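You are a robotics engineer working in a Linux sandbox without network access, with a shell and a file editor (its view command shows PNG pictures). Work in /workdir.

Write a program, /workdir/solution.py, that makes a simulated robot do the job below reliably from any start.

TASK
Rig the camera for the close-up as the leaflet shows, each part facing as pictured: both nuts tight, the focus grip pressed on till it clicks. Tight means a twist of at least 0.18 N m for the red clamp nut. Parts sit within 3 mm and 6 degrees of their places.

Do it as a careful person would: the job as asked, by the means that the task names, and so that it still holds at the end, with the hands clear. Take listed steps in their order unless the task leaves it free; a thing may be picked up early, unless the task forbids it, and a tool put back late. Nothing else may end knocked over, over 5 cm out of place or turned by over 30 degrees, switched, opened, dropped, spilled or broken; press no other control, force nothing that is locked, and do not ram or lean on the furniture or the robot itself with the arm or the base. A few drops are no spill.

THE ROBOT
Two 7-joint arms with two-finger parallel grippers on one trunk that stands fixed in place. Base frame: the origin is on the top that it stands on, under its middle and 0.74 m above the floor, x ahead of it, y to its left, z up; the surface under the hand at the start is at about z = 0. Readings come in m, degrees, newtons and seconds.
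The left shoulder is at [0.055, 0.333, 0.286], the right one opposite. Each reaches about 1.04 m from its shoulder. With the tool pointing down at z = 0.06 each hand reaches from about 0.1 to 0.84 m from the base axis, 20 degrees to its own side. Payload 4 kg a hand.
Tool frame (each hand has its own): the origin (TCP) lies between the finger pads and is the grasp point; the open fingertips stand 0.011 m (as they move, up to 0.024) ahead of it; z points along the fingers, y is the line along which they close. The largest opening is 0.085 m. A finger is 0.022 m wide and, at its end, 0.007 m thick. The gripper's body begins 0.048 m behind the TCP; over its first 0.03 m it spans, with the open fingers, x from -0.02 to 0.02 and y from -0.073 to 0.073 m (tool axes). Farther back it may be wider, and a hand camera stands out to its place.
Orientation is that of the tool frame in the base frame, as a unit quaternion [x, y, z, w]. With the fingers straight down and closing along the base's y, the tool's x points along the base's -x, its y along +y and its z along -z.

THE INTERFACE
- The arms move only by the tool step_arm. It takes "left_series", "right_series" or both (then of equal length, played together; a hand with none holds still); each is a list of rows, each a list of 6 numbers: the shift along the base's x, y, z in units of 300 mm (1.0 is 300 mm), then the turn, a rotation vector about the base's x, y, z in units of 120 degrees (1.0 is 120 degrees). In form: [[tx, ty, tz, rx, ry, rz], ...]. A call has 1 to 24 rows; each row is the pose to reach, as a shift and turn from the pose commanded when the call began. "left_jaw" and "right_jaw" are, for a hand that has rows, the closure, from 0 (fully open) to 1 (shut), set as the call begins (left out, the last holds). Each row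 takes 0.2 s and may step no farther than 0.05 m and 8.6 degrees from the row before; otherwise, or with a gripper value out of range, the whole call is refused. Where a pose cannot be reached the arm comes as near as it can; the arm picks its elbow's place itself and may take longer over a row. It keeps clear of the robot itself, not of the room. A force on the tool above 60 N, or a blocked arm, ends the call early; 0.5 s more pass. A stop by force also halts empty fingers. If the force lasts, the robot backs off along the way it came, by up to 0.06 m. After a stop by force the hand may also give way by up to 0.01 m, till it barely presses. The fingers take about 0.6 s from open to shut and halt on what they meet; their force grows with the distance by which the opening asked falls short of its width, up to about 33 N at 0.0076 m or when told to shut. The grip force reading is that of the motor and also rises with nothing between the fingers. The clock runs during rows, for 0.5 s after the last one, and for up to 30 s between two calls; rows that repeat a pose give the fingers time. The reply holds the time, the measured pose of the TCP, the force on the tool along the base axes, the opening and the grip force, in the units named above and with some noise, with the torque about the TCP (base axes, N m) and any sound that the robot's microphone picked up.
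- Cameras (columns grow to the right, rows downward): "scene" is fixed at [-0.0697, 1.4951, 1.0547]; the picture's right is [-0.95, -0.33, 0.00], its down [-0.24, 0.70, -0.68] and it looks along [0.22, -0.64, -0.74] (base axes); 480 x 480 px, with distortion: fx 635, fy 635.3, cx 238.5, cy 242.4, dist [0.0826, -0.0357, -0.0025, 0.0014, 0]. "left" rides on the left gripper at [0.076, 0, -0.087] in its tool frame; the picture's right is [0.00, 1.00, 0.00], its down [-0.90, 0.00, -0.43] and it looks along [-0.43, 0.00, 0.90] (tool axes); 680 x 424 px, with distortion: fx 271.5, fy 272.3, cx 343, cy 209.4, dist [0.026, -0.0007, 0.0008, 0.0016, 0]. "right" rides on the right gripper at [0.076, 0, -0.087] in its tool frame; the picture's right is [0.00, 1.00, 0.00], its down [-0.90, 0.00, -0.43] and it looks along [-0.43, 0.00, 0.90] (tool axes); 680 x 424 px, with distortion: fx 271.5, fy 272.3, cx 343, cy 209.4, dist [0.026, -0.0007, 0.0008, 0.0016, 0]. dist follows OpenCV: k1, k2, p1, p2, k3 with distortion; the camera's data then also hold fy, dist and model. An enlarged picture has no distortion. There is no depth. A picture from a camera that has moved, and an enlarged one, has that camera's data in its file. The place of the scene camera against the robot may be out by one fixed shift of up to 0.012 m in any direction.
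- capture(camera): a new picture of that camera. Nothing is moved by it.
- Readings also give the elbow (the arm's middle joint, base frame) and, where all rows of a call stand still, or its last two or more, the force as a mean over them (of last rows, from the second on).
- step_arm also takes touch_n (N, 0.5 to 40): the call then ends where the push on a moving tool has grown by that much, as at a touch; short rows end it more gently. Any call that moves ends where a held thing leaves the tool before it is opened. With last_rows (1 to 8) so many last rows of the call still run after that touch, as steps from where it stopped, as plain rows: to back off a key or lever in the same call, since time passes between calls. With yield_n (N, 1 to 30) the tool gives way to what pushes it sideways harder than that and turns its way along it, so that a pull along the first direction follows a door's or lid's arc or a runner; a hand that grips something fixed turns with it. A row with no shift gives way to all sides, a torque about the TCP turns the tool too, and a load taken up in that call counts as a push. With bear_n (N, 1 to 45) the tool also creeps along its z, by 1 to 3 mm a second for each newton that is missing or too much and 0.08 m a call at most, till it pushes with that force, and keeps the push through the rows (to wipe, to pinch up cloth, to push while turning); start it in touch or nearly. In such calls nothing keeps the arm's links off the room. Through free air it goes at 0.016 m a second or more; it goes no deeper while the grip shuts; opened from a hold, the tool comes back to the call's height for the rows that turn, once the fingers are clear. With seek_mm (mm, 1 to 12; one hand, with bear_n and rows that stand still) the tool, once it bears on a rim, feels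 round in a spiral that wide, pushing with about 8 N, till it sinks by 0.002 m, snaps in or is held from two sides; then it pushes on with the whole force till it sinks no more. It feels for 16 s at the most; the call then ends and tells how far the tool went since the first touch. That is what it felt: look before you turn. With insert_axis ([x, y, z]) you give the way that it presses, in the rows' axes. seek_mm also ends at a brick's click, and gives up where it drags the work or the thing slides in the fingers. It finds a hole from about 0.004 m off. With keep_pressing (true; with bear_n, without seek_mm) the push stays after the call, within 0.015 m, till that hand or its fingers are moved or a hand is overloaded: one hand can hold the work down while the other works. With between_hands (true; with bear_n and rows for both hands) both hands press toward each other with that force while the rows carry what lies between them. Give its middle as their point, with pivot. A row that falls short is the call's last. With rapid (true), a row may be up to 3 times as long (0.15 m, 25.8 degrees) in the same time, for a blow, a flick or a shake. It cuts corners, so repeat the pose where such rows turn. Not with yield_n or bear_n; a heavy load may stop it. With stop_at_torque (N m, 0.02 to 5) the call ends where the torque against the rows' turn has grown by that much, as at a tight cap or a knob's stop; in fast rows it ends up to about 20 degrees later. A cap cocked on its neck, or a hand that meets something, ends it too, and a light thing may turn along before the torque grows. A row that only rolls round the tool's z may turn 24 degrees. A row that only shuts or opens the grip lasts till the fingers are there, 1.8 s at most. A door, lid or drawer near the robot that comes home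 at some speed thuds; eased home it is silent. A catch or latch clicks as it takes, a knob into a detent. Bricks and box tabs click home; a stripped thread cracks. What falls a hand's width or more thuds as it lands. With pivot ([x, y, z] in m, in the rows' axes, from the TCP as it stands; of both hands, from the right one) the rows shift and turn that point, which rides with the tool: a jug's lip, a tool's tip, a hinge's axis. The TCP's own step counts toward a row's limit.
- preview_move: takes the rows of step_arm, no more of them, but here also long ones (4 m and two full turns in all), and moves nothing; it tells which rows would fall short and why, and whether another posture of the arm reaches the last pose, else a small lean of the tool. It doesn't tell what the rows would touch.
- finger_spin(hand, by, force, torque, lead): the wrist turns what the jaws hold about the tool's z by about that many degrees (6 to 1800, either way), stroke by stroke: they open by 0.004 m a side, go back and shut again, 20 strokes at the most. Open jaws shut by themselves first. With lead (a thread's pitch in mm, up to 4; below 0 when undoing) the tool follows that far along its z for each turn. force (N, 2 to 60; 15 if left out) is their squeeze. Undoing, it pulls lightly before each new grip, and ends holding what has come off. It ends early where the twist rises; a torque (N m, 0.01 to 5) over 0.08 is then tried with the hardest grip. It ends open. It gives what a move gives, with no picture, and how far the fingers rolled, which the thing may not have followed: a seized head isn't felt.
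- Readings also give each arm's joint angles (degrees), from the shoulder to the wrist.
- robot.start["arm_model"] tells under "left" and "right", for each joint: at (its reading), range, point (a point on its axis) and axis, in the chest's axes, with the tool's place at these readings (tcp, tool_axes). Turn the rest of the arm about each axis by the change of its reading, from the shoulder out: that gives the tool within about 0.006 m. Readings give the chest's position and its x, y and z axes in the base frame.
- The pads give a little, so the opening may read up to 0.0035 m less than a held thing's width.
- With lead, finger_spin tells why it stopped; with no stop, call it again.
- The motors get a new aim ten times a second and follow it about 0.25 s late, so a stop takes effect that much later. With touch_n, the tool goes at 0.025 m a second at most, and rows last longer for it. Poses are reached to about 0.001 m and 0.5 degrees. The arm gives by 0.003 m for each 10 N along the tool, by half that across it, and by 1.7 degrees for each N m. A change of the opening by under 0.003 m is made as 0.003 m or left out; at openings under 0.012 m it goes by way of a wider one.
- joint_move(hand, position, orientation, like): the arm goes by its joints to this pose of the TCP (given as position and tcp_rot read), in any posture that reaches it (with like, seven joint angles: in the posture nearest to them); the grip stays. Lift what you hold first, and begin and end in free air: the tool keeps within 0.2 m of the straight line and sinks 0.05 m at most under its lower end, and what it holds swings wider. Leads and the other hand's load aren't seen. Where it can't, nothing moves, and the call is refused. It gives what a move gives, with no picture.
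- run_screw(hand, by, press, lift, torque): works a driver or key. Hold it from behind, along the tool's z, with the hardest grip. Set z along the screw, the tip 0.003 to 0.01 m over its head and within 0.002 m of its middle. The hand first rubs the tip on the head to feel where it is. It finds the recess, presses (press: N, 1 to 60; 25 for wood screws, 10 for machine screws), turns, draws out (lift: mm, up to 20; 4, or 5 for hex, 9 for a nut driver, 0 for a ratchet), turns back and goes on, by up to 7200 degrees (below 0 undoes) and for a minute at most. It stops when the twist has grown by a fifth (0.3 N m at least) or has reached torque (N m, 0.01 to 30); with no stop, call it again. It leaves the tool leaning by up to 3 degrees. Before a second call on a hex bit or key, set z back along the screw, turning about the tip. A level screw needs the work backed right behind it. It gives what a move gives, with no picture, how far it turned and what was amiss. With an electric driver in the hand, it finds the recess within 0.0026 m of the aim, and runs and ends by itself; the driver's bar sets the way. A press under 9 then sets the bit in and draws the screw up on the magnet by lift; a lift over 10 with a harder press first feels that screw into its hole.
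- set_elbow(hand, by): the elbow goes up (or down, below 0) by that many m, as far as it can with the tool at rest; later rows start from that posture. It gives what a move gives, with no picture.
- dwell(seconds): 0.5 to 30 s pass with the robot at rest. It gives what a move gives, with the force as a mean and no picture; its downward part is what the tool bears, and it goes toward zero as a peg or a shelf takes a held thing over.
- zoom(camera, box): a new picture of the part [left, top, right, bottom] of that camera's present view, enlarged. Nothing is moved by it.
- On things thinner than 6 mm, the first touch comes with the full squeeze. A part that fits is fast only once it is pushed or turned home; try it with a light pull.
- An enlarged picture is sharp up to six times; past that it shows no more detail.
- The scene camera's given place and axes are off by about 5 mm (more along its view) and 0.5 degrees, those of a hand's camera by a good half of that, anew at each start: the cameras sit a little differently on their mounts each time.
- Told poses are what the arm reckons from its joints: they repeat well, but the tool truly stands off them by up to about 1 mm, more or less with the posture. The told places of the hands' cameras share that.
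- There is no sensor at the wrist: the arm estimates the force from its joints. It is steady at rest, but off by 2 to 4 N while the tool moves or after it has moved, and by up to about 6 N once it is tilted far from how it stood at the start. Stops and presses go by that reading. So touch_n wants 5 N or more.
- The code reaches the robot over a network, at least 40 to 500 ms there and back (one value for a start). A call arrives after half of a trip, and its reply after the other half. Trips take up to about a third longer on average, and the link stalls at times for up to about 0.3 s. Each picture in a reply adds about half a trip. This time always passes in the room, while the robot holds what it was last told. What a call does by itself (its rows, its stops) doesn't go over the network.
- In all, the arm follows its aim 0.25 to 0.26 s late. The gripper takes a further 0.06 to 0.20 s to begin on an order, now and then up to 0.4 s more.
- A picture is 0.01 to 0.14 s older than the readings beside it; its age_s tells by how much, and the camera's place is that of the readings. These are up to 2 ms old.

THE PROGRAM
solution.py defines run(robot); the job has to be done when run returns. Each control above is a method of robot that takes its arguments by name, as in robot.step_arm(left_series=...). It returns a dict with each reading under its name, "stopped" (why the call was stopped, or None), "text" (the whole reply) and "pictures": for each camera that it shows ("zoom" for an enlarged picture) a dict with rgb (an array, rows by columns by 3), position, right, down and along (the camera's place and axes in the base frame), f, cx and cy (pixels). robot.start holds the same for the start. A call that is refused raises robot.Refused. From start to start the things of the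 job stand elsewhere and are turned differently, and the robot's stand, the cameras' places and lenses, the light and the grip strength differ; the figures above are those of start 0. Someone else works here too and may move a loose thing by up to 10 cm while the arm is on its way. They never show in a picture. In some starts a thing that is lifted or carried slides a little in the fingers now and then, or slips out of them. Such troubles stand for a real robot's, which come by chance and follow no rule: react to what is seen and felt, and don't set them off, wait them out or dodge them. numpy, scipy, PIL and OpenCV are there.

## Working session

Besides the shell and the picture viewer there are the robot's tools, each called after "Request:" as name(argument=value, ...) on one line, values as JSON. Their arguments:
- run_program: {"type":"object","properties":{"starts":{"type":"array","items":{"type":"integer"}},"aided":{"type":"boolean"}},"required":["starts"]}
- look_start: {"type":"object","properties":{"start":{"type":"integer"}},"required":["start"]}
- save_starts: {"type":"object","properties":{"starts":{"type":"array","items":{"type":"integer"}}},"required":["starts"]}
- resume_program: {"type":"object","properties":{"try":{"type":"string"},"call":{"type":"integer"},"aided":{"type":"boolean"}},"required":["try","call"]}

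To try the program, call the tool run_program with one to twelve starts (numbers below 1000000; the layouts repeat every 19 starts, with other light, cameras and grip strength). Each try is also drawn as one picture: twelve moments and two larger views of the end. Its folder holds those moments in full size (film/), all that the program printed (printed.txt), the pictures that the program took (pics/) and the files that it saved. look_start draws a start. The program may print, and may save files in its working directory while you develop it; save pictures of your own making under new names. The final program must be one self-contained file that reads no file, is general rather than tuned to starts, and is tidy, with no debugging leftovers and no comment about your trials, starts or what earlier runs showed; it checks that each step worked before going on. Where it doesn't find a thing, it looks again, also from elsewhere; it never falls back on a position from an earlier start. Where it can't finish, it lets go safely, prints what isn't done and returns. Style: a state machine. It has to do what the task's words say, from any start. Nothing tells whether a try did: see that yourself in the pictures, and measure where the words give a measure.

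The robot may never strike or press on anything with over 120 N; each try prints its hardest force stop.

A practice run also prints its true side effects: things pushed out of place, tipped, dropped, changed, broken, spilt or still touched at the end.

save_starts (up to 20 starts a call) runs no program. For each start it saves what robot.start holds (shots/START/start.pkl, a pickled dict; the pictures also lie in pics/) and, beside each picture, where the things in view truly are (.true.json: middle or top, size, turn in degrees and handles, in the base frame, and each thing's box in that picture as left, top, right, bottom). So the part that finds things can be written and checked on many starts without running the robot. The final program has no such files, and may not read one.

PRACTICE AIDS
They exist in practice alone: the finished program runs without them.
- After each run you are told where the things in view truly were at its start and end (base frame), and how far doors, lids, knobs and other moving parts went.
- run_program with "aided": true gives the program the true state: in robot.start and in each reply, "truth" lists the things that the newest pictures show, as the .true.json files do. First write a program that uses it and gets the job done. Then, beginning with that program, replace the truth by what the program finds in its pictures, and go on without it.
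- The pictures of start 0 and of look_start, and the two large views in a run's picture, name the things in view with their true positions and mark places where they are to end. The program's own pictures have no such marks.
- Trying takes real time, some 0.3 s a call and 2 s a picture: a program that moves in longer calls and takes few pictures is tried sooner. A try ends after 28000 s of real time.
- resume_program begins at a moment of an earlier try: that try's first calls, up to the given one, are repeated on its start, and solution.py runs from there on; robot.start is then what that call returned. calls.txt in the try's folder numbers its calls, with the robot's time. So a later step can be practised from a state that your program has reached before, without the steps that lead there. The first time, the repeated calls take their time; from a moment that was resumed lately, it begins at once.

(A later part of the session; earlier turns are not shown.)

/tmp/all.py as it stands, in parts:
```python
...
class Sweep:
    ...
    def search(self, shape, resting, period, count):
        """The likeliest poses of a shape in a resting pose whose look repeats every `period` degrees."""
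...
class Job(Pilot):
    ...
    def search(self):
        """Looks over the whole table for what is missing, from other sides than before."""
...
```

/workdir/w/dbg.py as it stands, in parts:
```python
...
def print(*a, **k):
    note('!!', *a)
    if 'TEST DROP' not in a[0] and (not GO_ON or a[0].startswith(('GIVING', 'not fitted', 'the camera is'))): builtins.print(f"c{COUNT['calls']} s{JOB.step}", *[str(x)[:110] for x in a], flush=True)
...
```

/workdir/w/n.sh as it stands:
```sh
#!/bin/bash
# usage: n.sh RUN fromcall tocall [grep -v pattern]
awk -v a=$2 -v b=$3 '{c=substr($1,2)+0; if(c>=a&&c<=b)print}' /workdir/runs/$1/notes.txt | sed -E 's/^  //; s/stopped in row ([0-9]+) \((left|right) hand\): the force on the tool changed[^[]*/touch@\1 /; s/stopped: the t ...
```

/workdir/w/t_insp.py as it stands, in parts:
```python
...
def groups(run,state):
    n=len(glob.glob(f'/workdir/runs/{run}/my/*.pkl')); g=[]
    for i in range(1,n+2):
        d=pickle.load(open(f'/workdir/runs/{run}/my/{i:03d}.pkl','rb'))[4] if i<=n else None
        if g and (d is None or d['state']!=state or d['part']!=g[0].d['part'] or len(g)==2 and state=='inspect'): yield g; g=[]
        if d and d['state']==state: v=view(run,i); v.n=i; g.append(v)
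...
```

View /workdir/w/a.png

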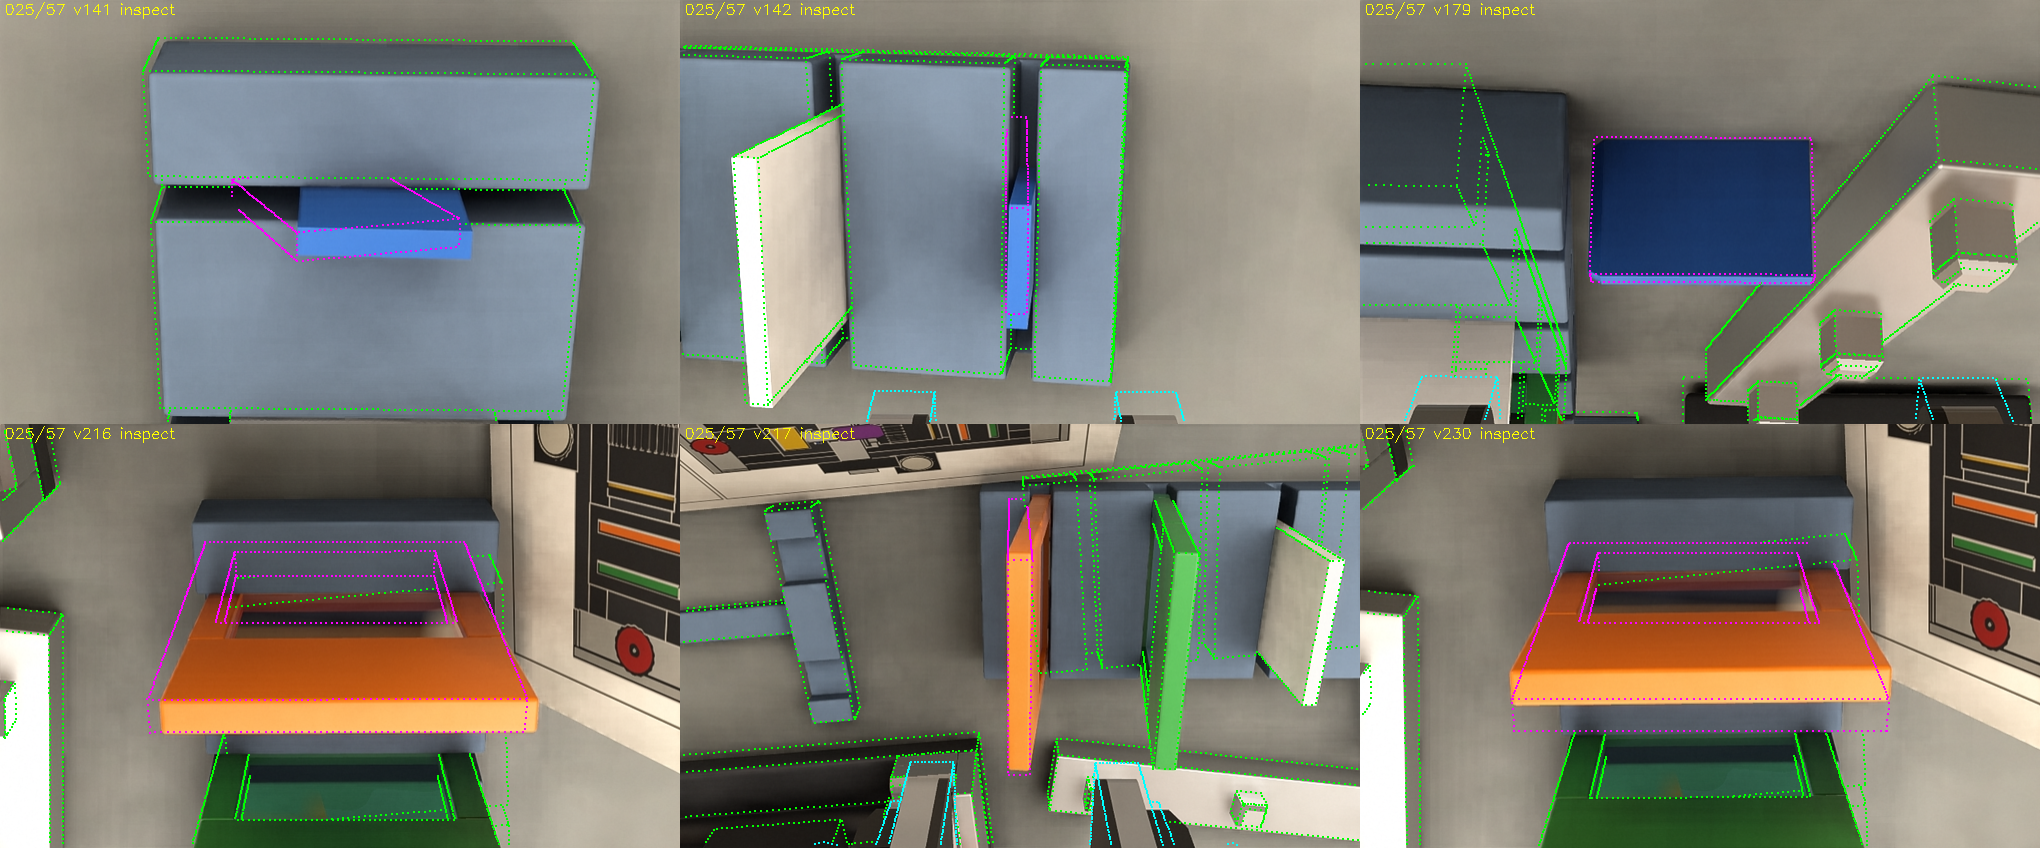

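```bash
cd /workdir; w/n.sh 025_start59 705 750 'appraise|sled|load|host|settle'; sed -n 728,748p runs/025_start59/log.txt | cut -c1-420
```

```text
c707 v237 gripped None 0.0540 39.300 [0.3 -0.3 0.1 4.1 0.6 -1.3]
c708 v238 in hand [e0.94 c0.98 x1.0 s0.84] [0 -0.2 -0.2] [0 0 -0.1]
c711 v238 !! carry: TEST DROP of the floodlight
c717 v241 looked round [] [('floodlight', array([341.1, 196.2, 18.4]), 90.00197692754574)]
c717 v241 == t=1991 step 16 floodlight left l30/60 tilt 90/0 w54 open 72/72 cost 6.6 STAGE
c721 v243 inspect [e0.80 c0.66 x2.0 s0.58] [e0.74 c0.65 x1.0 s0.51] (0.0006 0.615) [343.6 219.4 14.5]
c724 v243 gripped None 0.0540 39.600 [0.3 0 0.3 -4.9 0.7 -3.7]
c725 v244 in hand [e0.77 c0.43 x1.0 s0.42] [0.1 -0.3 -0.2] [-0.1 -0.3 0.3]
c736 v246 inserted 0 None [0.3 0.1 0.5 3.5 -1.2 5.9] [0.7, -0.9, 1.4]
c738 v246 == t=2080 step 16 floodlight left l0/0 tilt 0/0 w54 open 72/62 cost 0.0 
c742 v247 !! inspect: the left arm stopped: its pose is out of reach
c742 v247 == t=2092 step 16 floodlight left l0/0 tilt 0/0 w54 open 72/62 cost 0.0 
c745 v248 !! inspect: the left arm stopped: its pose is out of reach
c745 v248 == t=2096 step 16 floodlight left l0/0 tilt 0/0 w54 open 72/62 cost 0.0 
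c748 v249 !! inspect: the left arm stopped: its pose is out of reach
c748 v249 == t=2100 step 16 floodlight left l0/0 tilt 0/0 w54 open 72/62 cost 0.0 
728 t=2065.1 carry step_arm {'left_series': 20} p=[0.072, 0.7236, 0.0957] F=[-0.5, -0.6, -1.7] w=0.054 q=[-23.6, 40.8, 57.6, 134.0, -26.1, 6.4, -40.9] 
729 t=2066.5 carry step_arm {'left_series': 4} p=[0.0707, 0.6562, 0.0556] F=[-0.4, -1.9, -1.6] w=0.054 q=[4.0, 75.6, 52.7, 144.2, -49.2, -7.1, -60.3] 
730 t=2069.4 carry set_elbow {'hand': 'left', 'by': 0.11} p=[0.0707, 0.6566, 0.0555] F=[-0.2, -1.4, -1.1] w=0.054 q=[-25.9, 59.7, 11.2, 143.2, -85.8, -48.5, -26.6] 
731 t=2069.4 carry zoom {'camera': 'left', 'box': [197, 183, 481, 360]} p=[0.0707, 0.6566, 0.0555] F=[-0.2, -1.4, -1.1] w=0.054 q=[-25.9, 59.7, 11.2, 143.2, -85.8, -48.5, -26.6] 
732 t=2071.6 carry step_arm {'left_series': 1} p=[0.0706, 0.6565, 0.0555] F=[-0.2, -1.4, -1.1] w=0.054 q=[-25.8, 59.7, 11.3, 143.2, -85.8, -48.5, -26.6] 
733 t=2072.9 align step_arm {'left_series': 3, 'touch_n': 7.0} p=[0.0706, 0.6572, 0.0418] F=[0.9, -1.1, -0.6] w=0.054 q=[-25.9, 62.5, 11.1, 142.4, -84.6, -48.4, -29.1] 
734 t=2072.9 align zoom {'camera': 'left', 'box': [147, 175, 529, 414]} p=[0.0706, 0.6572, 0.0418] F=[0.9, -1.1, -0.6] w=0.054 q=[-25.9, 62.5, 11.1, 142.4, -84.6, -48.4, -29.1] 
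735 t=2074.8 insert step_arm {'left_series': 1} p=[0.0705, 0.6569, 0.0387] F=[0.3, -1.4, -0.5] w=0.054 q=[-26.0, 63.0, 11.0, 142.2, -84.3, -48.4, -29.6] 
736 t=2076.9 insert step_arm {'left_series': 7, 'touch_n': 7.0} p=[0.0707, 0.6573, 0.0302] F=[0.7, -0.9, 1.4] w=0.054 q=[-26.1, 64.6, 10.9, 141.4, -84.0, -48.1, -31.1] 
737 t=2077.9 release step_arm {'left_series': 1, 'left_jaw': 0.16} p=[0.0707, 0.6573, 0.0302] F=[0.6, -1.1, 0.4] w=0.072 q=[-26.1, 64.6, 10.9, 141.4, -84.0, -48.1, -31.2] 
738 t=2079.7 release step_arm {'left_series': 6} p=[0.1192, 0.6077, 0.07] F=[-0.8, -2.6, -0.6] w=0.072 q=[-16.6, 54.5, 4.3, 140.0, -107.3, -51.3, -15.3] 
739 t=2085.0 inspect step_arm {'left_series': 20, 'left_jaw': 0.0} p=[0.0951, 0.6357, 0.1208] F=[1.4, -1.6, 0.0] w=0.0852 q=[-92.1, 38.1, -11.5, 100.3, -175.4, -72.9, -8.4] 
740 t=2089.4 inspect step_arm {'left_series': 19, 'left_jaw': 0.0} p=[0.0651, 0.6627, 0.1324] F=[1.0, -0.1, -1.2] w=0.0852 q=[-113.0, 21.7, -30.4, 121.1, -163.6, -41.3, -153.2] 
741 t=2089.4 inspect zoom {'camera': 'left', 'box': [223, 119, 458, 265]} p=[0.0651, 0.6627, 0.1324] F=[1.0, -0.1, -1.2] w=0.0852 q=[-113.0, 21.7, -30.4, 121.1, -163.6, -41.3, -153.2] 
742 t=2091.5 inspect step_arm {'left_series': 12, 'left_jaw': 0.16} p=[0.0619, 0.6636, 0.1292] F=[0.3, -0.8, -1.0] w=0.072 q=[-96.8, 19.4, -8.8, 122.1, -175.3, -38.7, -175.3] left hand out of reach, approached as far as the arm can: row 6 (row 6: joint 5, 7 at its end (1 is at the shoulder); short by 0.002 m and 10.0 degrees)
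743 t=2093.6 inspect step_arm {'left_series': 5, 'left_jaw': 0.0} p=[0.0652, 0.6621, 0.1333] F=[-0.2, -1.3, -1.0] w=0.0852 q=[-101.9, 19.4, -16.5, 121.9, -170.7, -39.8, -145.9] 
744 t=2093.6 inspect zoom {'camera': 'left', 'box': [224, 118, 458, 264]} p=[0.0652, 0.6621, 0.1333] F=[-0.2, -1.3, -1.0] w=0.0852 q=[-101.9, 19.4, -16.5, 121.9, -170.7, -39.8, -145.9] 
745 t=2095.7 inspect step_arm {'left_series': 12, 'left_jaw': 0.16} p=[0.0628, 0.6631, 0.1287] F=[-0.3, -0.8, -0.4] w=0.072 q=[-94.8, 19.3, -6.6, 122.1, -176.2, -38.8, -174.3] left hand out of reach, approached as far as the arm can: row 6 (row 6: joint 5, 7 at its end (1 is at the shoulder); short by 0.002 m and 10.0 degrees)
746 t=2097.8 inspect step_arm {'left_series': 5, 'left_jaw': 0.0} p=[0.0651, 0.662, 0.1331] F=[-0.5, -0.3, -1.0] w=0.0852 q=[-102.2, 19.4, -16.8, 121.9, -170.7, -39.7, -146.0] 
747 t=2097.8 inspect zoom {'camera': 'left', 'box': [224, 118, 458, 264]} p=[0.0651, 0.662, 0.1331] F=[-0.5, -0.3, -1.0] w=0.0852 q=[-102.2, 19.4, -16.8, 121.9, -170.7, -39.7, -146.0] 
748 t=2099.9 inspect step_arm {'left_series': 12, 'left_jaw': 0.16} p=[0.0613, 0.6633, 0.1293] F=[0.0, -0.7, -0.5] w=0.072 q=[-94.7, 19.3, -6.6, 122.0, -175.7, -39.1, -174.9] left hand out of reach, approached as far as the arm can: row 6 (row 6: joint 5, 7 at its end (1 is at the shoulder); short by 0.003 m and 10.0 degrees)
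```

```bash
cd /workdir; ls runs/025_start50; w/n.sh 025_start50 400 800 'appraise|sled|load|host|settle|gripped|in hand|chamf' | head -60
```

```text
calls.txt
film
film.png
log.txt
my
notes.txt
pics
printed.txt
solution.py
c401 v129 == t=1137 step 11 hood left l12/12 tilt 0/0 w48 open 66/56 cost 0.2 
c406 v131 inspect [e0.95 c0.98 x2.0 s0.89] [e0.98 c0.97 x1.0 s0.87] (0.0007 0.0472) [477.7 426.6 0.1]
c413 v132 !! carry: TEST DROP of the hood
c419 v135 looked round [] [('hood', array([482.1, 432.7, 39]), 0.0026323422736198626)]
c426 v138 == t=1218 step 11 hood left l12/12 tilt 0/0 w48 open 66/56 cost 0.2 
c430 v140 inspect [e0.96 c0.98 x2.0 s0.90] [e0.99 c0.97 x1.0 s0.88] (0.0002 0.0592) [482.1 432.8 0.2]
c443 v144 inserted 0 None [-0.2 -0.2 1.2 0.8 1.2 -0.4] [-1.3, 0.7, 3.7]
c449 v147 == t=1278 step 12 orange left l0/0 tilt 0/0 w6 open 24/14 cost 0.0 
c453 v149 inspect [e0.82 c0.66 x1.7 s0.59] [e0.89 c0.50 x0.9 s0.52] (0.0007 0.553) [484.9 -40 3.9]
c467 v153 inserted 0 None [0.1 0.3 -0.1 -1.8 -0.7 0.7] [-0.1, -1.2, -0.3]
c471 v155 == t=1315 step 13 green left l0/0 tilt 0/0 w6 open 24/14 cost 0.0 
c475 v157 inspect [e0.91 c0.93 x1.8 s0.82] [e0.95 c0.90 x1.0 s0.80] (0.0006 0.383) [485.1 -79.7 4.2]
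c489 v161 inserted 0 None [0 0.3 0.6 0.8 1.2 -1.9] [0.7, -0.9, 1.0]
c493 v163 == t=1354 step 14 bar left l0/0 tilt 0/0 w26 open 44/34 cost 0.0 
c497 v165 inspect [e0.77 c0.66 x2.0 s0.56] [e0.80 c0.80 x1.0 s0.62] (0.0005 0.379) [326.6 -75.5 -0.1]
c510 v169 inserted 0 None [-0.3 -0.2 0 0.1 4.3 2.8] [0.7, -1.5, -2.7]
c516 v172 == t=1392 step 15 microphone left l0/0 tilt 0/0 w24 open 42/32 cost 0.0 
c520 v174 inspect [e0.74 c0.95 x2.0 s0.69] [e0.76 c0.95 x1.0 s0.67] (0.0021 3.631) [345.7 -168.2 0]
c527 v175 HEARD carry heard: thud
c528 v175 !! carry: TEST DROP of the microphone
c535 v178 looked round ['microphone'] []
c553 v186 searched []
c561 v189 == t=1526 step 15 microphone right l0/0 tilt 90/90 w64 open 82/82 cost 4.3 STAGE
c565 v191 inspect [e0.74 c0.83 x2.0 s0.62] [e0.71 c0.77 x1.0 s0.54] (0.0012 2.560) [505.5 -262.4 12]
c578 v194 inserted 0 None [-0.2 0.2 0.1 -3.3 0.6 1.8] [-0.5, 1.2, -0.1]
c582 v194 == t=1586 step 15 microphone left l30/60 tilt 90/0 w64 open 82/82 cost 6.6 STAGE
c587 v196 inspect [e0.74 c0.89 x2.0 s0.65] [e0.71 c0.83 x1.0 s0.57] (0.0008 0.237) [139.1 103.9 12.2]
c601 v199 inserted 0 None [0 -0.1 -0.1 0.8 -3.7 -1.8] [2.3, 0.5, 1.5]
c603 v199 == t=1643 step 15 microphone left l0/0 tilt 0/0 w24 open 42/32 cost 0.0 
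c609 v201 inspect [e0.69 c0.95 x2.0 s0.63] [e0.64 c0.95 x1.0 s0.56] (0.0005 0.115) [244.5 -95.6 0.1]
c622 v205 inserted 0 None [-0.3 0.4 0.3 -1.3 -4.2 -0.9] [0.6, -1.5, -0.3]
c623 v206 bar 0.778 0.770 (0.0004 0.603)
c632 v210 == t=1711 step 16 floodlight left l0/0 tilt 0/0 w54 open 72/62 cost 0.0 
c637 v212 inspect [e0.94 c0.73 x2.0 s0.72] [e0.92 c0.77 x1.0 s0.70] (0.0003 0.522) [565.2 -173.4 -0.1]
c644 v213 !! carry: TEST DROP of the floodlight
c650 v216 looked round [] [('floodlight', array([563.2, -208 , 23]), 0.0015833461882813625)]
c657 v219 == t=1813 step 16 floodlight left l12/12 tilt 0/0 w54 open 72/62 cost 0.2 
c662 v221 inspect [e0.89 c0.76 x2.0 s0.70] [e0.92 c0.87 x1.0 s0.77] (0.0003 0.0783) [566.7 -210.3 0.2]
c675 v225 inserted 0 None [0.1 0 0.2 -0.7 4.4 2.5] [0.6, -1.5, 0.0]
c676 v226 bar 0.783 0.775 (0.0004 0.449)
c681 v228 == t=1882 step 17 monitor left l12/12 tilt 0/0 w68 open 85/76 cost 1.0 
c687 v230 inspect [e0.98 c0.97 x2.0 s0.91] [e0.98 c0.98 x1.0 s0.88] (0.0003 0.345) [84.2 -72.2 0.1]
c700 v234 inserted 0 None [-0.1 -0.3 0 2.9 2.2 1.7] [-0.9, -1.8, 0.1]
c701 v235 bar 0.770 0.771 (0.0003 0.741)
c704 v236 == t=1923 step 18 diffuser left l0/0 tilt 0/0 w4 open 22/12 cost 0.0 
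c708 v238 inspect [e0.84 c0.49 x1.9 s0.51] [e0.93 c0.18 x1.0 s0.36] (0.0004 0.705) [484.8 -119.8 4.2]
c716 v239 !! carry: TEST DROP of the diffuser
c723 v242 looked round [] [('diffuser', array([470.1, 4.5, 12.6]), 72.89138377251237)]
c731 v245 == t=1999 step 18 diffuser right l58/15 tilt 73/0 w44 open 52/52 cost 7.5 
c736 v247 inspect [e0.82 c0.94 x2.0 s0.75] [e0.80 c0.99 x1.0 s0.72] (0.0593 179.931) [470.4 -22.6 24]
c739 v247 == t=2034 step 18 diffuser left l6/15 tilt 111/90 w44 open 62/62 cost 7.1 STAGE
c744 v249 inspect [e0.90 c0.96 x2.0 s0.84] [e0.98 c0.98 x1.0 s0.88] (0.0008 0.196) [471 -22.3 23.7]
c756 v252 inserted 0 None [-0.2 0.2 0.4 4.9 -0.2 -0.8] [0.3, -0.3, -0.2]
c758 v252 == t=2075 step 18 diffuser left l45/45 tilt 90/0 w44 open 62/52 cost 3.6 
c763 v254 inspect [e0.97 c0.96 x2.0 s0.89] [e0.97 c0.94 x1.0 s0.84] (0.0004 0.0734) [162.2 -74.8 2.1]
c778 v258 inserted 0 None [0 -0.1 -0.2 2 0.9 2.1] [0.7, -0.5, -0.2]
c796 v266 !! the camera is rigged
```

```bash
cd /workdir; python3 w/show.py 025_start50 173 176 177 190 191 192
```

```text
(no output)
```

View /workdir/w/a.png

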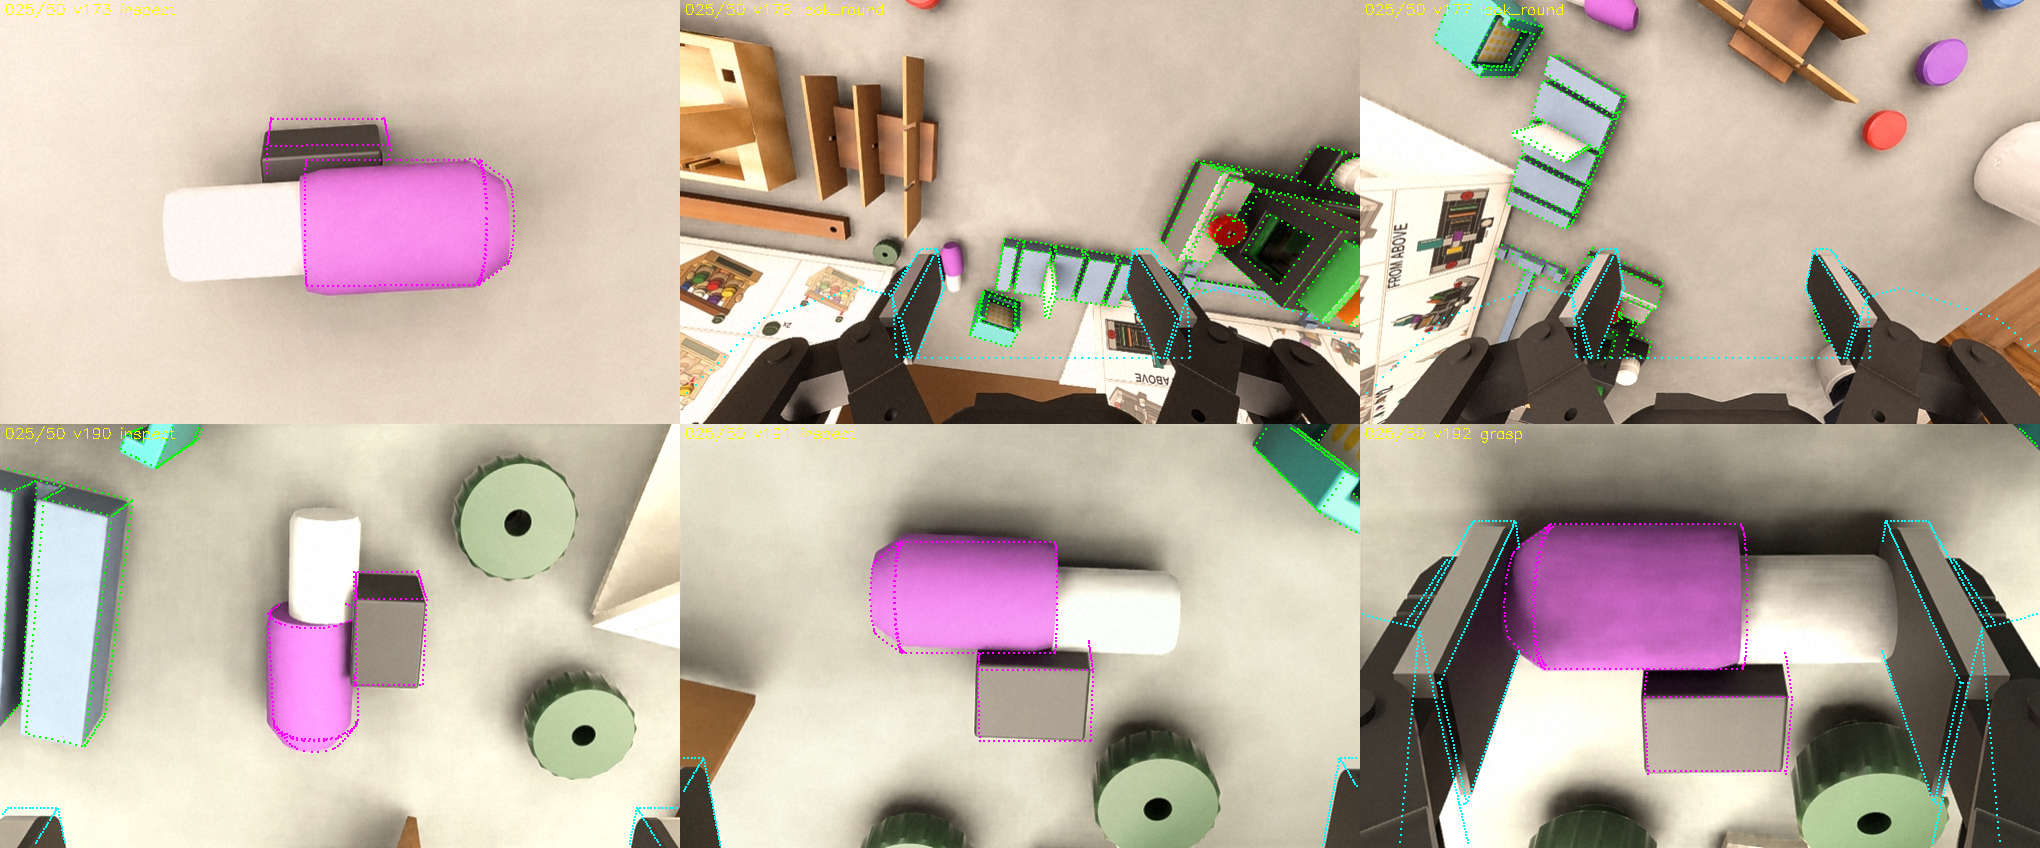

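```bash
cd /workdir; w/n.sh 025_start49 335 400 'sled|host|gripped|chamf' ; echo; w/n.sh 025_start54 118 165 'sled|host|gripped|chamf'
```

```text
c337 v107 in hand [e0.85 c0.61 x1.0 s0.56] [-0.6 -0.1 -0.1] [0 0.1 0]
c340 v108 load [e0.86 c0.68 x1.0 s0.61] 1.359 [-0.1 0.1 0] [0 -0.1 0]
c344 v110 load [e0.79 c0.79 x1.0 s0.61] 1.436 [0 0 0.1] [0 -0.1 0]
c346 v110 inserted 0 None [0.2 2.1 7.6 6.3 4.7 3.3] [-1.1, 1.0, 12.7]
c349 v111 load [e0.72 c0.83 x1.0 s0.57] 1.227 [-3.9 -0.1 3.5] [0 -14 0]
c351 v111 inserted 1 None [0.2 -0.2 5 1.7 3 3.1] [-1.2, 0.0, 10.1]
c352 v111 pushed None [-0.2 2 3 4.4 -1.9 -4.7]
c353 v112 load [e0.55 c0.95 x1.0 s0.48] 0.999 [-1.9 -0.1 1.9] [0 -0.2 0]
c353 v112 settle 0.922
c356 v113 appraise [e0.35 c0.99 x0.9 s0.32] [-1.3 0 -4] [e0.76 c0.93 x1.0 s0.66] [-8.3 1.3 18.9] 7.643
c365 v116 appraise [e0.37 c0.75 x2.9 s0.29] [-1.8 -0.1 -2.6] [e0.52 c0.93 x3.0 s0.48] [-2.7 -0.1 5.5] 16.612
c365 v116 !! examine: the grip sits askew
c365 v116 == t=1155 step 6 grip left l28/12 tilt 34/0 w31 open 49/49 cost 4.6 STAGE
c369 v118 inspect [e0.79 c0.91 x2.0 s0.71] [e0.82 c0.82 x1.0 s0.66] (0.0015 100.163) [263.4 232.1 38.4]
c369 v118 == t=1167 step 6 grip left l23/12 tilt 35/0 w31 open 49/49 cost 4.5 STAGE
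c373 v120 inspect [e0.67 c0.97 x2.0 s0.62] [e0.66 c0.98 x1.0 s0.60] (0.0005 0.0702) [263.1 232.6 38.5]
c377 v121 in hand [e0.73 c0.82 x1.0 s0.58] [-0.6 0 -0.1] [0 -0.1 0]
c380 v122 load [e0.76 c0.67 x1.0 s0.53] 1.127 [-0.2 0 0] [0 -0.6 0]
c383 v123 load [e0.71 c0.59 x1.0 s0.46] 1.032 [0 0 0.1] [0 -0.3 0]
c385 v123 inserted 0 None [0 -0.4 0.2 4.1 -2.3 -0.8] [-0.2, 0.5, -1.1]
c389 v123 == t=1214 step 6 grip right l0/0 tilt 0/0 w31 open 49/39 cost 0.8 
c392 v124 inspect [e0.89 c0.82 x1.0 s0.71] [e0.89 c0.82 x1.0 s0.71] (0.0012 1.677) [141.1 92.1 0.1]
c396 v125 in hand [e0.90 c0.59 x1.0 s0.58] [-0.3 -0.1 -0.1] [0 0.1 0]
c399 v126 load [e0.89 c0.70 x1.0 s0.64] 1.410 [0 0.1 0] [0 -0.1 0]

c121 v45 in hand [e0.89 c0.86 x1.0 s0.73] [0.2 0 0.7] [0.1 0.8 -0.1]
c125 v46 load [e0.86 c0.78 x1.0 s0.66] 1.391 [0 0 0.1] [0.1 0.4 0]
c129 v48 load [e0.90 c0.85 x1.0 s0.74] 1.573 [0 0 0.1] [0.1 0 0]
c131 v48 inserted 0 None [0.4 0.1 2.8 2.3 -1 -0.5] [-1.9, 0.4, 10.2]
c132 v49 load [e0.89 c0.74 x0.9 s0.66] 1.362 [0 0 0] [0 0.1 0]
c132 v49 settle 2.729
c135 v50 appraise [e0.81 c0.85 x1.0 s0.66] [0.5 -0.2 5.1] [e0.91 c0.85 x1.0 s0.74] [-0.2 0.5 7] 4.529
c141 v53 appraise [e0.57 c0.68 x2.9 s0.43] [0.6 0.3 5.4] [e0.93 c0.68 x2.9 s0.69] [-1 0.4 7.2] 8.304
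c141 v53 !! examine: the clamp sits askew
c141 v53 == t=298 step 2 clamp left l8/0 tilt 8/0 w24 open 42/32 cost 0.2 
c146 v55 inspect [e0.96 c0.76 x1.9 s0.76] [e0.96 c0.86 x1.0 s0.79] (0.0002 0.0340) [370 395.7 45]
c150 v56 in hand [e0.92 c0.80 x0.9 s0.72] [0.6 0.1 0] [0 0 0.1]
c153 v57 load [e0.94 c0.79 x1.0 s0.73] 1.619 [0.2 0 -0.3] [0 0.3 -0.2]
c157 v59 load [e0.91 c0.84 x1.0 s0.73] 1.650 [0 0 0] [0 -0.1 0.1]
c159 v59 inserted 0 None [-0.1 -0.1 -0.1 -5.4 0.4 -0.7] [-0.5, 0.1, 1.0]
c160 v60 load [e0.89 c0.75 x0.9 s0.66] 1.415 [-0.1 0 0] [0 0.1 0]
c160 v60 settle 0.0525
c163 v61 appraise [e0.93 c0.89 x1.0 s0.78] [-0.4 -0.4 0.3] [e0.86 c0.99 x0.9 s0.77] [-0.3 -1.9 0.2] 4.378
```

```bash
cd /workdir; cat > /tmp/t.py <<'E'
import glob,re,collections
st=collections.defaultdict(list)
for f in sorted(glob.glob('runs/02[345]_*/notes.txt')):
    cur=None
    for l in open(f):
        m=re.search(r'== t=\d+ step (\d+) (\w+) (\w+) (l\S+) .* cost \S+ ?(\w*)',l)
        if m: cur=m.groups()
        m=re.search(r'c(\d+) v\d+ inserted (\d+) (.*?)\[([^\]]*)\] \[(.*)\]',l)
        if m and cur and not cur[4] and m.group(2)=='0':
            d=[float(x) for x in m.group(4).split()]; F=[float(x) for x in m.group(5).split(',')]
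            st[cur[1]].append((f[5:8]+'_'+f.split('start')[1].split('/')[0],m.group(1),cur[0],cur[2][0],d[:3],F))
for k,v in st.items():
    bad=[x for x in v if x[4][2]>2.2]
    print(k,len(v),'bad',len(bad),'right',sum(x[3]=='r' for x in v))
    for x in bad: print('    ',*x)
E
python3 /tmp/t.py
```

```text
rod 52 bad 4 right 3
     025_55 56 0 l [-0.3, 0.3, 10.3] [-2.5, 0.6, 1.0]
     025_55 81 1 l [0.0, 0.2, 10.3] [-0.6, 1.5, 2.5]
     025_56 76 0 l [-0.1, -0.3, 10.0] [1.6, 0.9, 2.6]
     025_60 109 1 l [-0.1, 0.4, 11.0] [1.1, -0.2, 0.7]
clamp 53 bad 16 right 9
     023_32 125 2 l [-0.2, 0.2, 7.1] [-3.5, -0.5, -1.8]
     023_33 108 2 l [0.4, 0.3, 7.1] [0.0, -1.0, -3.2]
     023_34 120 2 l [0.4, -0.2, 7.0] [-0.4, -1.2, 2.3]
     023_44 157 2 l [0.2, 0.1, 7.1] [0.2, 0.1, 1.3]
     024_34 120 2 l [-0.3, 0.3, 7.3] [0.4, -0.8, 2.2]
     024_34 169 3 l [0.8, 0.7, 7.2] [0.6, -0.6, 0.4]
     024_37 159 3 l [0.2, -0.3, 3.7] [-1.4, -3.6, 8.6]
     024_37 187 3 l [-0.1, -0.4, 7.0] [-0.2, -0.9, 1.6]
     025_51 109 2 l [-0.1, -0.3, 3.5] [-0.3, -0.7, 7.5]
     025_51 163 2 l [0.2, 0.0, 3.6] [-1.2, -0.8, 8.8]
     025_53 193 3 l [0.4, -0.4, 7.1] [-0.2, 0.9, 0.9]
     025_54 131 2 l [0.4, 0.1, 2.8] [-1.9, 0.4, 10.2]
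     025_54 220 3 l [0.2, 0.1, 6.7] [0.8, 1.0, 0.8]
     025_55 111 2 l [-0.3, 0.1, 6.5] [-1.9, 3.0, -0.6]
     025_56 235 3 l [0.1, 0.5, 6.1] [1.0, -1.6, 3.2]
     025_60 206 2 l [-0.8, 0.3, 4.5] [-1.0, -1.3, 11.5]
nut 42 bad 1 right 10
     025_51 291 4 r [-0.6, 0.4, 7.8] [-1.9, -2.7, 13.4]
grip 25 bad 12 right 9
     023_33 308 6 l [-0.9, -0.3, 8.4] [2.2, -0.8, -1.5]
     023_35 282 6 r [0.1, 0.1, 9.5] [-0.8, -1.3, 0.3]
     023_38 231 6 l [-0.0, 0.6, 9.2] [-0.4, 1.2, 2.2]
     023_47 260 6 r [0.3, -0.2, 8.0] [1.3, -0.4, -0.7]
     025_49 346 6 r [0.2, 2.1, 7.6] [-1.1, 1.0, 12.7]
     025_49 405 6 r [0.3, 1.8, 8.2] [-2.5, -3.4, 13.9]
     025_49 460 6 r [-0.1, 0.0, 8.6] [-1.2, -3.2, 13.8]
     025_55 273 6 l [-0.4, 0.3, 8.3] [-2.3, 1.7, 1.7]
     025_57 255 6 l [-0.8, 1.1, 3.6] [-0.9, 1.2, 1.3]
     025_57 289 6 l [0.2, -0.2, 8.7] [0.3, -1.2, 1.2]
     025_58 272 6 l [-0.6, -0.1, 9.0] [0.0, -0.1, 1.9]
     025_60 359 6 l [-0.2, 0.4, 7.6] [1.7, 0.9, 1.3]
camera 21 bad 0 right 1
lens 21 bad 4 right 1
     023_33 402 8 l [0.3, 0.4, 59.9] [1.1, 2.0, -2.7]
     023_35 371 8 l [0.3, -0.0, 59.4] [0.4, -0.1, -2.9]
     025_52 377 8 l [0.2, 0.4, 58.7] [-1.0, -3.0, -2.1]
     025_55 399 8 l [-0.2, -0.1, 55.3] [-1.7, 2.0, -1.3]
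cartridge 19 bad 7 right 6
     023_32 427 9 r [0.5, 0.7, 15.5] [-0.7, 1.8, -0.6]
     023_33 429 9 l [0.4, -0.0, 15.2] [1.1, 0.2, -1.0]
     023_38 322 9 l [0.4, 0.3, 15.5] [-1.2, 0.8, 3.5]
     023_47 385 9 r [0.1, 0.7, 16.1] [-0.6, 0.7, 0.7]
     025_50 370 9 l [0.4, -0.6, 15.6] [0.0, -0.5, -0.3]
     025_51 504 9 r [0.1, -0.1, 15.0] [0.6, 1.5, 2.1]
     025_52 429 9 l [0.4, 0.2, 13.7] [-0.7, -0.2, -1.5]
battery 21 bad 0 right 0
hood 21 bad 2 right 0
     023_30 434 11 l [0.6, 0.4, 9.9] [0.9, -0.6, 3.9]
     023_48 379 11 l [0.2, -0.7, 10.5] [0.6, 0.7, -0.7]
orange 20 bad 0 right 0
green 21 bad 0 right 0
bar 21 bad 4 right 2
     023_33 553 14 l [-0.0, -0.1, 8.2] [-0.3, 0.3, -3.1]
     023_48 451 14 l [-0.0, 0.5, 5.5] [0.3, 1.3, -2.4]
     025_53 621 14 l [-0.7, 0.2, 6.6] [-2.3, -0.2, 1.3]
     025_60 638 14 l [-0.9, 0.1, 6.3] [3.5, -1.2, 1.2]
microphone 21 bad 1 right 2
     025_53 649 15 l [0.3, 0.3, 10.2] [0.3, -0.1, 1.3]
floodlight 19 bad 0 right 1
monitor 18 bad 1 right 0
     025_51 797 17 l [-0.1, -0.0, 4.8] [-1.0, -2.3, 0.2]
diffuser 18 bad 0 right 1
```

```bash
cd /workdir; cat > /tmp/t.py <<'E'
import glob,re,collections
st=collections.defaultdict(list)
for f in sorted(glob.glob('runs/02[345]_*/notes.txt')):
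    cur=None
    for l in open(f):
        m=re.search(r'== t=\d+ step (\d+) (\w+) (\w+) (l\S+) .* cost \S+ ?(\w*)',l)
        if m: cur=m.groups(); new=True
        m=re.search(r'c(\d+) v\d+ inserted (\d+) (.*?)\[([^\]]*)\] \[(.*)\]',l)
        if m and cur and not cur[4]:
            d=[float(x) for x in m.group(4).split()]
            if new: st[cur[1]].append([f[5:8]+'_'+f.split('start')[1].split('/')[0],'c'+m.group(1),cur[0],cur[2][0],cur[3]]); new=False
            st[cur[1]][-1].append(f"{d[2]:.0f}")
        m=re.search(r'pushed (.*?)\[([^\]]*)\]',l)
        if m: st[cur[1]][-1].append('p%.0f'%float(m.group(2).split()[2]))
for k in st:
    print(k, ' | '.join(' '.join(x) for x in st[k] if len(x)>6))
E
python3 /tmp/t.py
```

```text
rod 025_55 c56 0 l l0/0 10 p2 | 025_55 c81 1 l l0/0 10 p10 0 | 025_56 c76 0 l l0/0 10 p10 10 p10 10 p10 -0 | 025_60 c109 1 l l2/0 11 p11 11 p11 11 p11 11 p11 11 p11 11 p11 11 p11 1
clamp 023_32 c125 2 l l0/0 7 p7 6 p-0 | 023_33 c108 2 l l0/0 7 p6 7 p7 7 p7 0 | 023_34 c120 2 l l0/0 7 p7 -0 | 023_44 c157 2 l l0/0 7 p7 20 | 024_34 c120 2 l l0/0 7 p7 -0 | 024_34 c169 3 l l0/0 7 p7 4 | 024_37 c187 3 l l9/0 7 p7 3 | 025_53 c193 3 l l0/0 7 p7 0 | 025_54 c220 3 l l0/0 7 p-0 | 025_55 c111 2 l l0/0 6 p1 | 025_56 c235 3 l l0/0 6 p0 | 025_60 c206 2 l l0/0 4 p-2
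nut 025_51 c291 4 r l0/0 8 1
grip 023_33 c308 6 l l0/0 8 9 9 9 0 | 023_35 c282 6 r l0/0 10 9 10 0 | 023_38 c231 6 l l0/0 9 9 9 8 -0 | 023_47 c260 6 r l0/0 8 9 9 -0 | 025_49 c346 6 r l0/0 8 5 p3 | 025_49 c405 6 r l0/0 8 5 p3 | 025_49 c460 6 r l0/0 9 8 9 0 | 025_55 c273 6 l l0/0 8 9 8 10 9 11 1 | 025_57 c255 6 l l0/0 4 3 | 025_57 c289 6 l l22/0 9 7 3 | 025_58 c272 6 l l0/0 9 9 9 9 -0 | 025_60 c359 6 l l0/0 8 8 8 8 0
camera 
lens 023_33 c402 8 l l12/12 60 1 | 023_35 c371 8 l l0/0 59 60 0 | 025_52 c377 8 l l12/12 59 59 59 59 59 59 -0 | 025_55 c399 8 l l36/36 55 1
cartridge 023_32 c427 9 r l0/0 16 15 15 0 | 023_33 c429 9 l l0/0 15 15 15 0 | 023_38 c322 9 l l0/0 16 15 15 -0 | 023_47 c385 9 r l0/0 16 16 16 0 | 025_50 c370 9 l l0/0 16 -0 | 025_51 c504 9 r l0/0 15 15 15 -0 | 025_52 c429 9 l l0/0 14 0
battery 
hood 023_30 c434 11 l l12/12 10 1 | 023_48 c379 11 l l12/12 10 1
orange 
green 
bar 023_33 c553 14 l l0/0 8 1 | 023_48 c451 14 l l0/1 6 0 | 025_53 c621 14 l l0/0 7 -0 | 025_60 c638 14 l l0/1 6 8 8 -0
microphone 025_53 c649 15 l l0/0 10 10 10 -0
floodlight 
monitor 025_51 c797 17 l l12/12 5 p3 -0
diffuser 
```

```bash
cd /workdir; cat > /tmp/t.py <<'E'
import glob,re,collections,numpy as np
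np.set_printoptions(precision=2,suppress=True)
st=collections.defaultdict(list); ih=collections.defaultdict(list)
for f in sorted(glob.glob('runs/02[345]_*/notes.txt')):
    cur=None; ins=False
    for l in open(f):
        m=re.search(r'== t=\d+ step (\d+) (\w+) (\w+) (l\S+) .* cost \S+ ?(\w*)',l)
        if m: cur=m.groups(); ins=False
        if 'settle' in l: ins=True
        m=re.search(r'appraise \[e(\S+) .*?\] \[([^\]]*)\]',l)
        if m and ins and float(m.group(1))>.6:
            st[int(cur[0]),cur[1]].append([float(x) for x in m.group(2).split()]); ins=False
        m=re.search(r'in hand \[e(\S+) .*?\] \[([^\]]*)\]',l)
        if m and not cur[4]: ih[int(cur[0]),cur[1]].append([float(x) for x in m.group(2).split()])
for k in sorted(st): print(k,len(st[k]),np.median(st[k],0),np.std(st[k],0),' in hand',np.median(ih[k],0),np.std(ih[k],0))
E
python3 /tmp/t.py
```

```text
(0, 'rod') 26 [ 0.05 -0.6   0.3 ] [0.13 0.28 0.44]  in hand [0.  0.1 0. ] [0.14 0.21 0.  ]
(1, 'rod') 26 [ 0.05  0.   -0.3 ] [0.11 0.33 0.34]  in hand [0.  0.1 0. ] [0.04 0.22 0.03]
(2, 'clamp') 28 [ 0.2  -0.1   0.35] [0.36 0.21 1.54]  in hand [0. 0. 0.] [0.54 0.25 0.19]
(3, 'clamp') 24 [0.   0.   0.35] [0.25 0.31 1.33]  in hand [-0.2  0.  -0.1] [0.85 0.3  0.15]
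(4, 'nut') 21 [ 0.1 -0.2  5.4] [0.34 0.21 0.36]  in hand [-0.3  0.   0. ] [0.57 0.17 0.09]
(5, 'nut') 21 [ 0.1 -0.2  5.4] [0.31 0.23 0.39]  in hand [-0.4  0.   0. ] [0.57 0.23 0.12]
(6, 'grip') 22 [ 0.   -0.1   1.45] [0.59 0.28 0.38]  in hand [-0.2  0.   0. ] [0.36 0.23 0.12]
(7, 'camera') 21 [-0.1  0.2  0.8] [0.21 0.3  0.17]  in hand [-0.4  0.  -0.1] [0.64 0.26 0.23]
(8, 'lens') 21 [0.  0.2 0.2] [0.19 0.48 0.82]  in hand [-0.15  0.1  -0.35] [0.65 0.24 0.4 ]
(9, 'cartridge') 19 [0.  0.1 0.1] [0.22 0.12 0.56]  in hand [-1.1  0.   0. ] [0.88 0.25 0.04]
(10, 'battery') 21 [-0.2  0.   1. ] [0.15 0.13 0.36]  in hand [-0.65  0.    0.  ] [0.71 0.23 0.15]
(11, 'hood') 21 [-0.1  0.1  0.7] [0.38 0.33 0.44]  in hand [ 0.   0.1 -0.3] [0.53 0.28 0.28]
(12, 'orange') 20 [0.   0.   0.25] [0.07 0.05 0.4 ]  in hand [-0.3  0.1  0. ] [0.63 0.38 0.05]
(13, 'green') 21 [0.  0.  0.2] [0.06 0.05 0.25]  in hand [0.   0.15 0.  ] [0.86 0.39 0.05]
(14, 'bar') 21 [ 0.1  0.  -0.4] [0.23 0.23 0.32]  in hand [-0.3  0.   0. ] [0.62 0.3  0.17]
(15, 'microphone') 21 [0.  0.1 0.2] [0.12 0.22 0.48]  in hand [-0.5  -0.05 -0.1 ] [0.68 0.24 0.14]
(16, 'floodlight') 19 [0.3 0.  0.3] [0.38 0.22 0.29]  in hand [-0.1  0.1  0. ] [0.56 0.25 0.28]
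(17, 'monitor') 18 [-0.05 -0.1  -0.25] [0.34 0.24 0.37]  in hand [-0.05  0.   -0.1 ] [0.63 0.23 0.14]
(18, 'diffuser') 18 [ 0.1  0.2 -1.4] [0.13 0.14 0.52]  in hand [-0.7  0.1  0. ] [0.64 0.24 0.16]
```

```bash
cd /workdir; python3 w/show.py -r 025_start57 176 177 131 025_start50 253 254 025_start55 137
```

```text
(no output)
```

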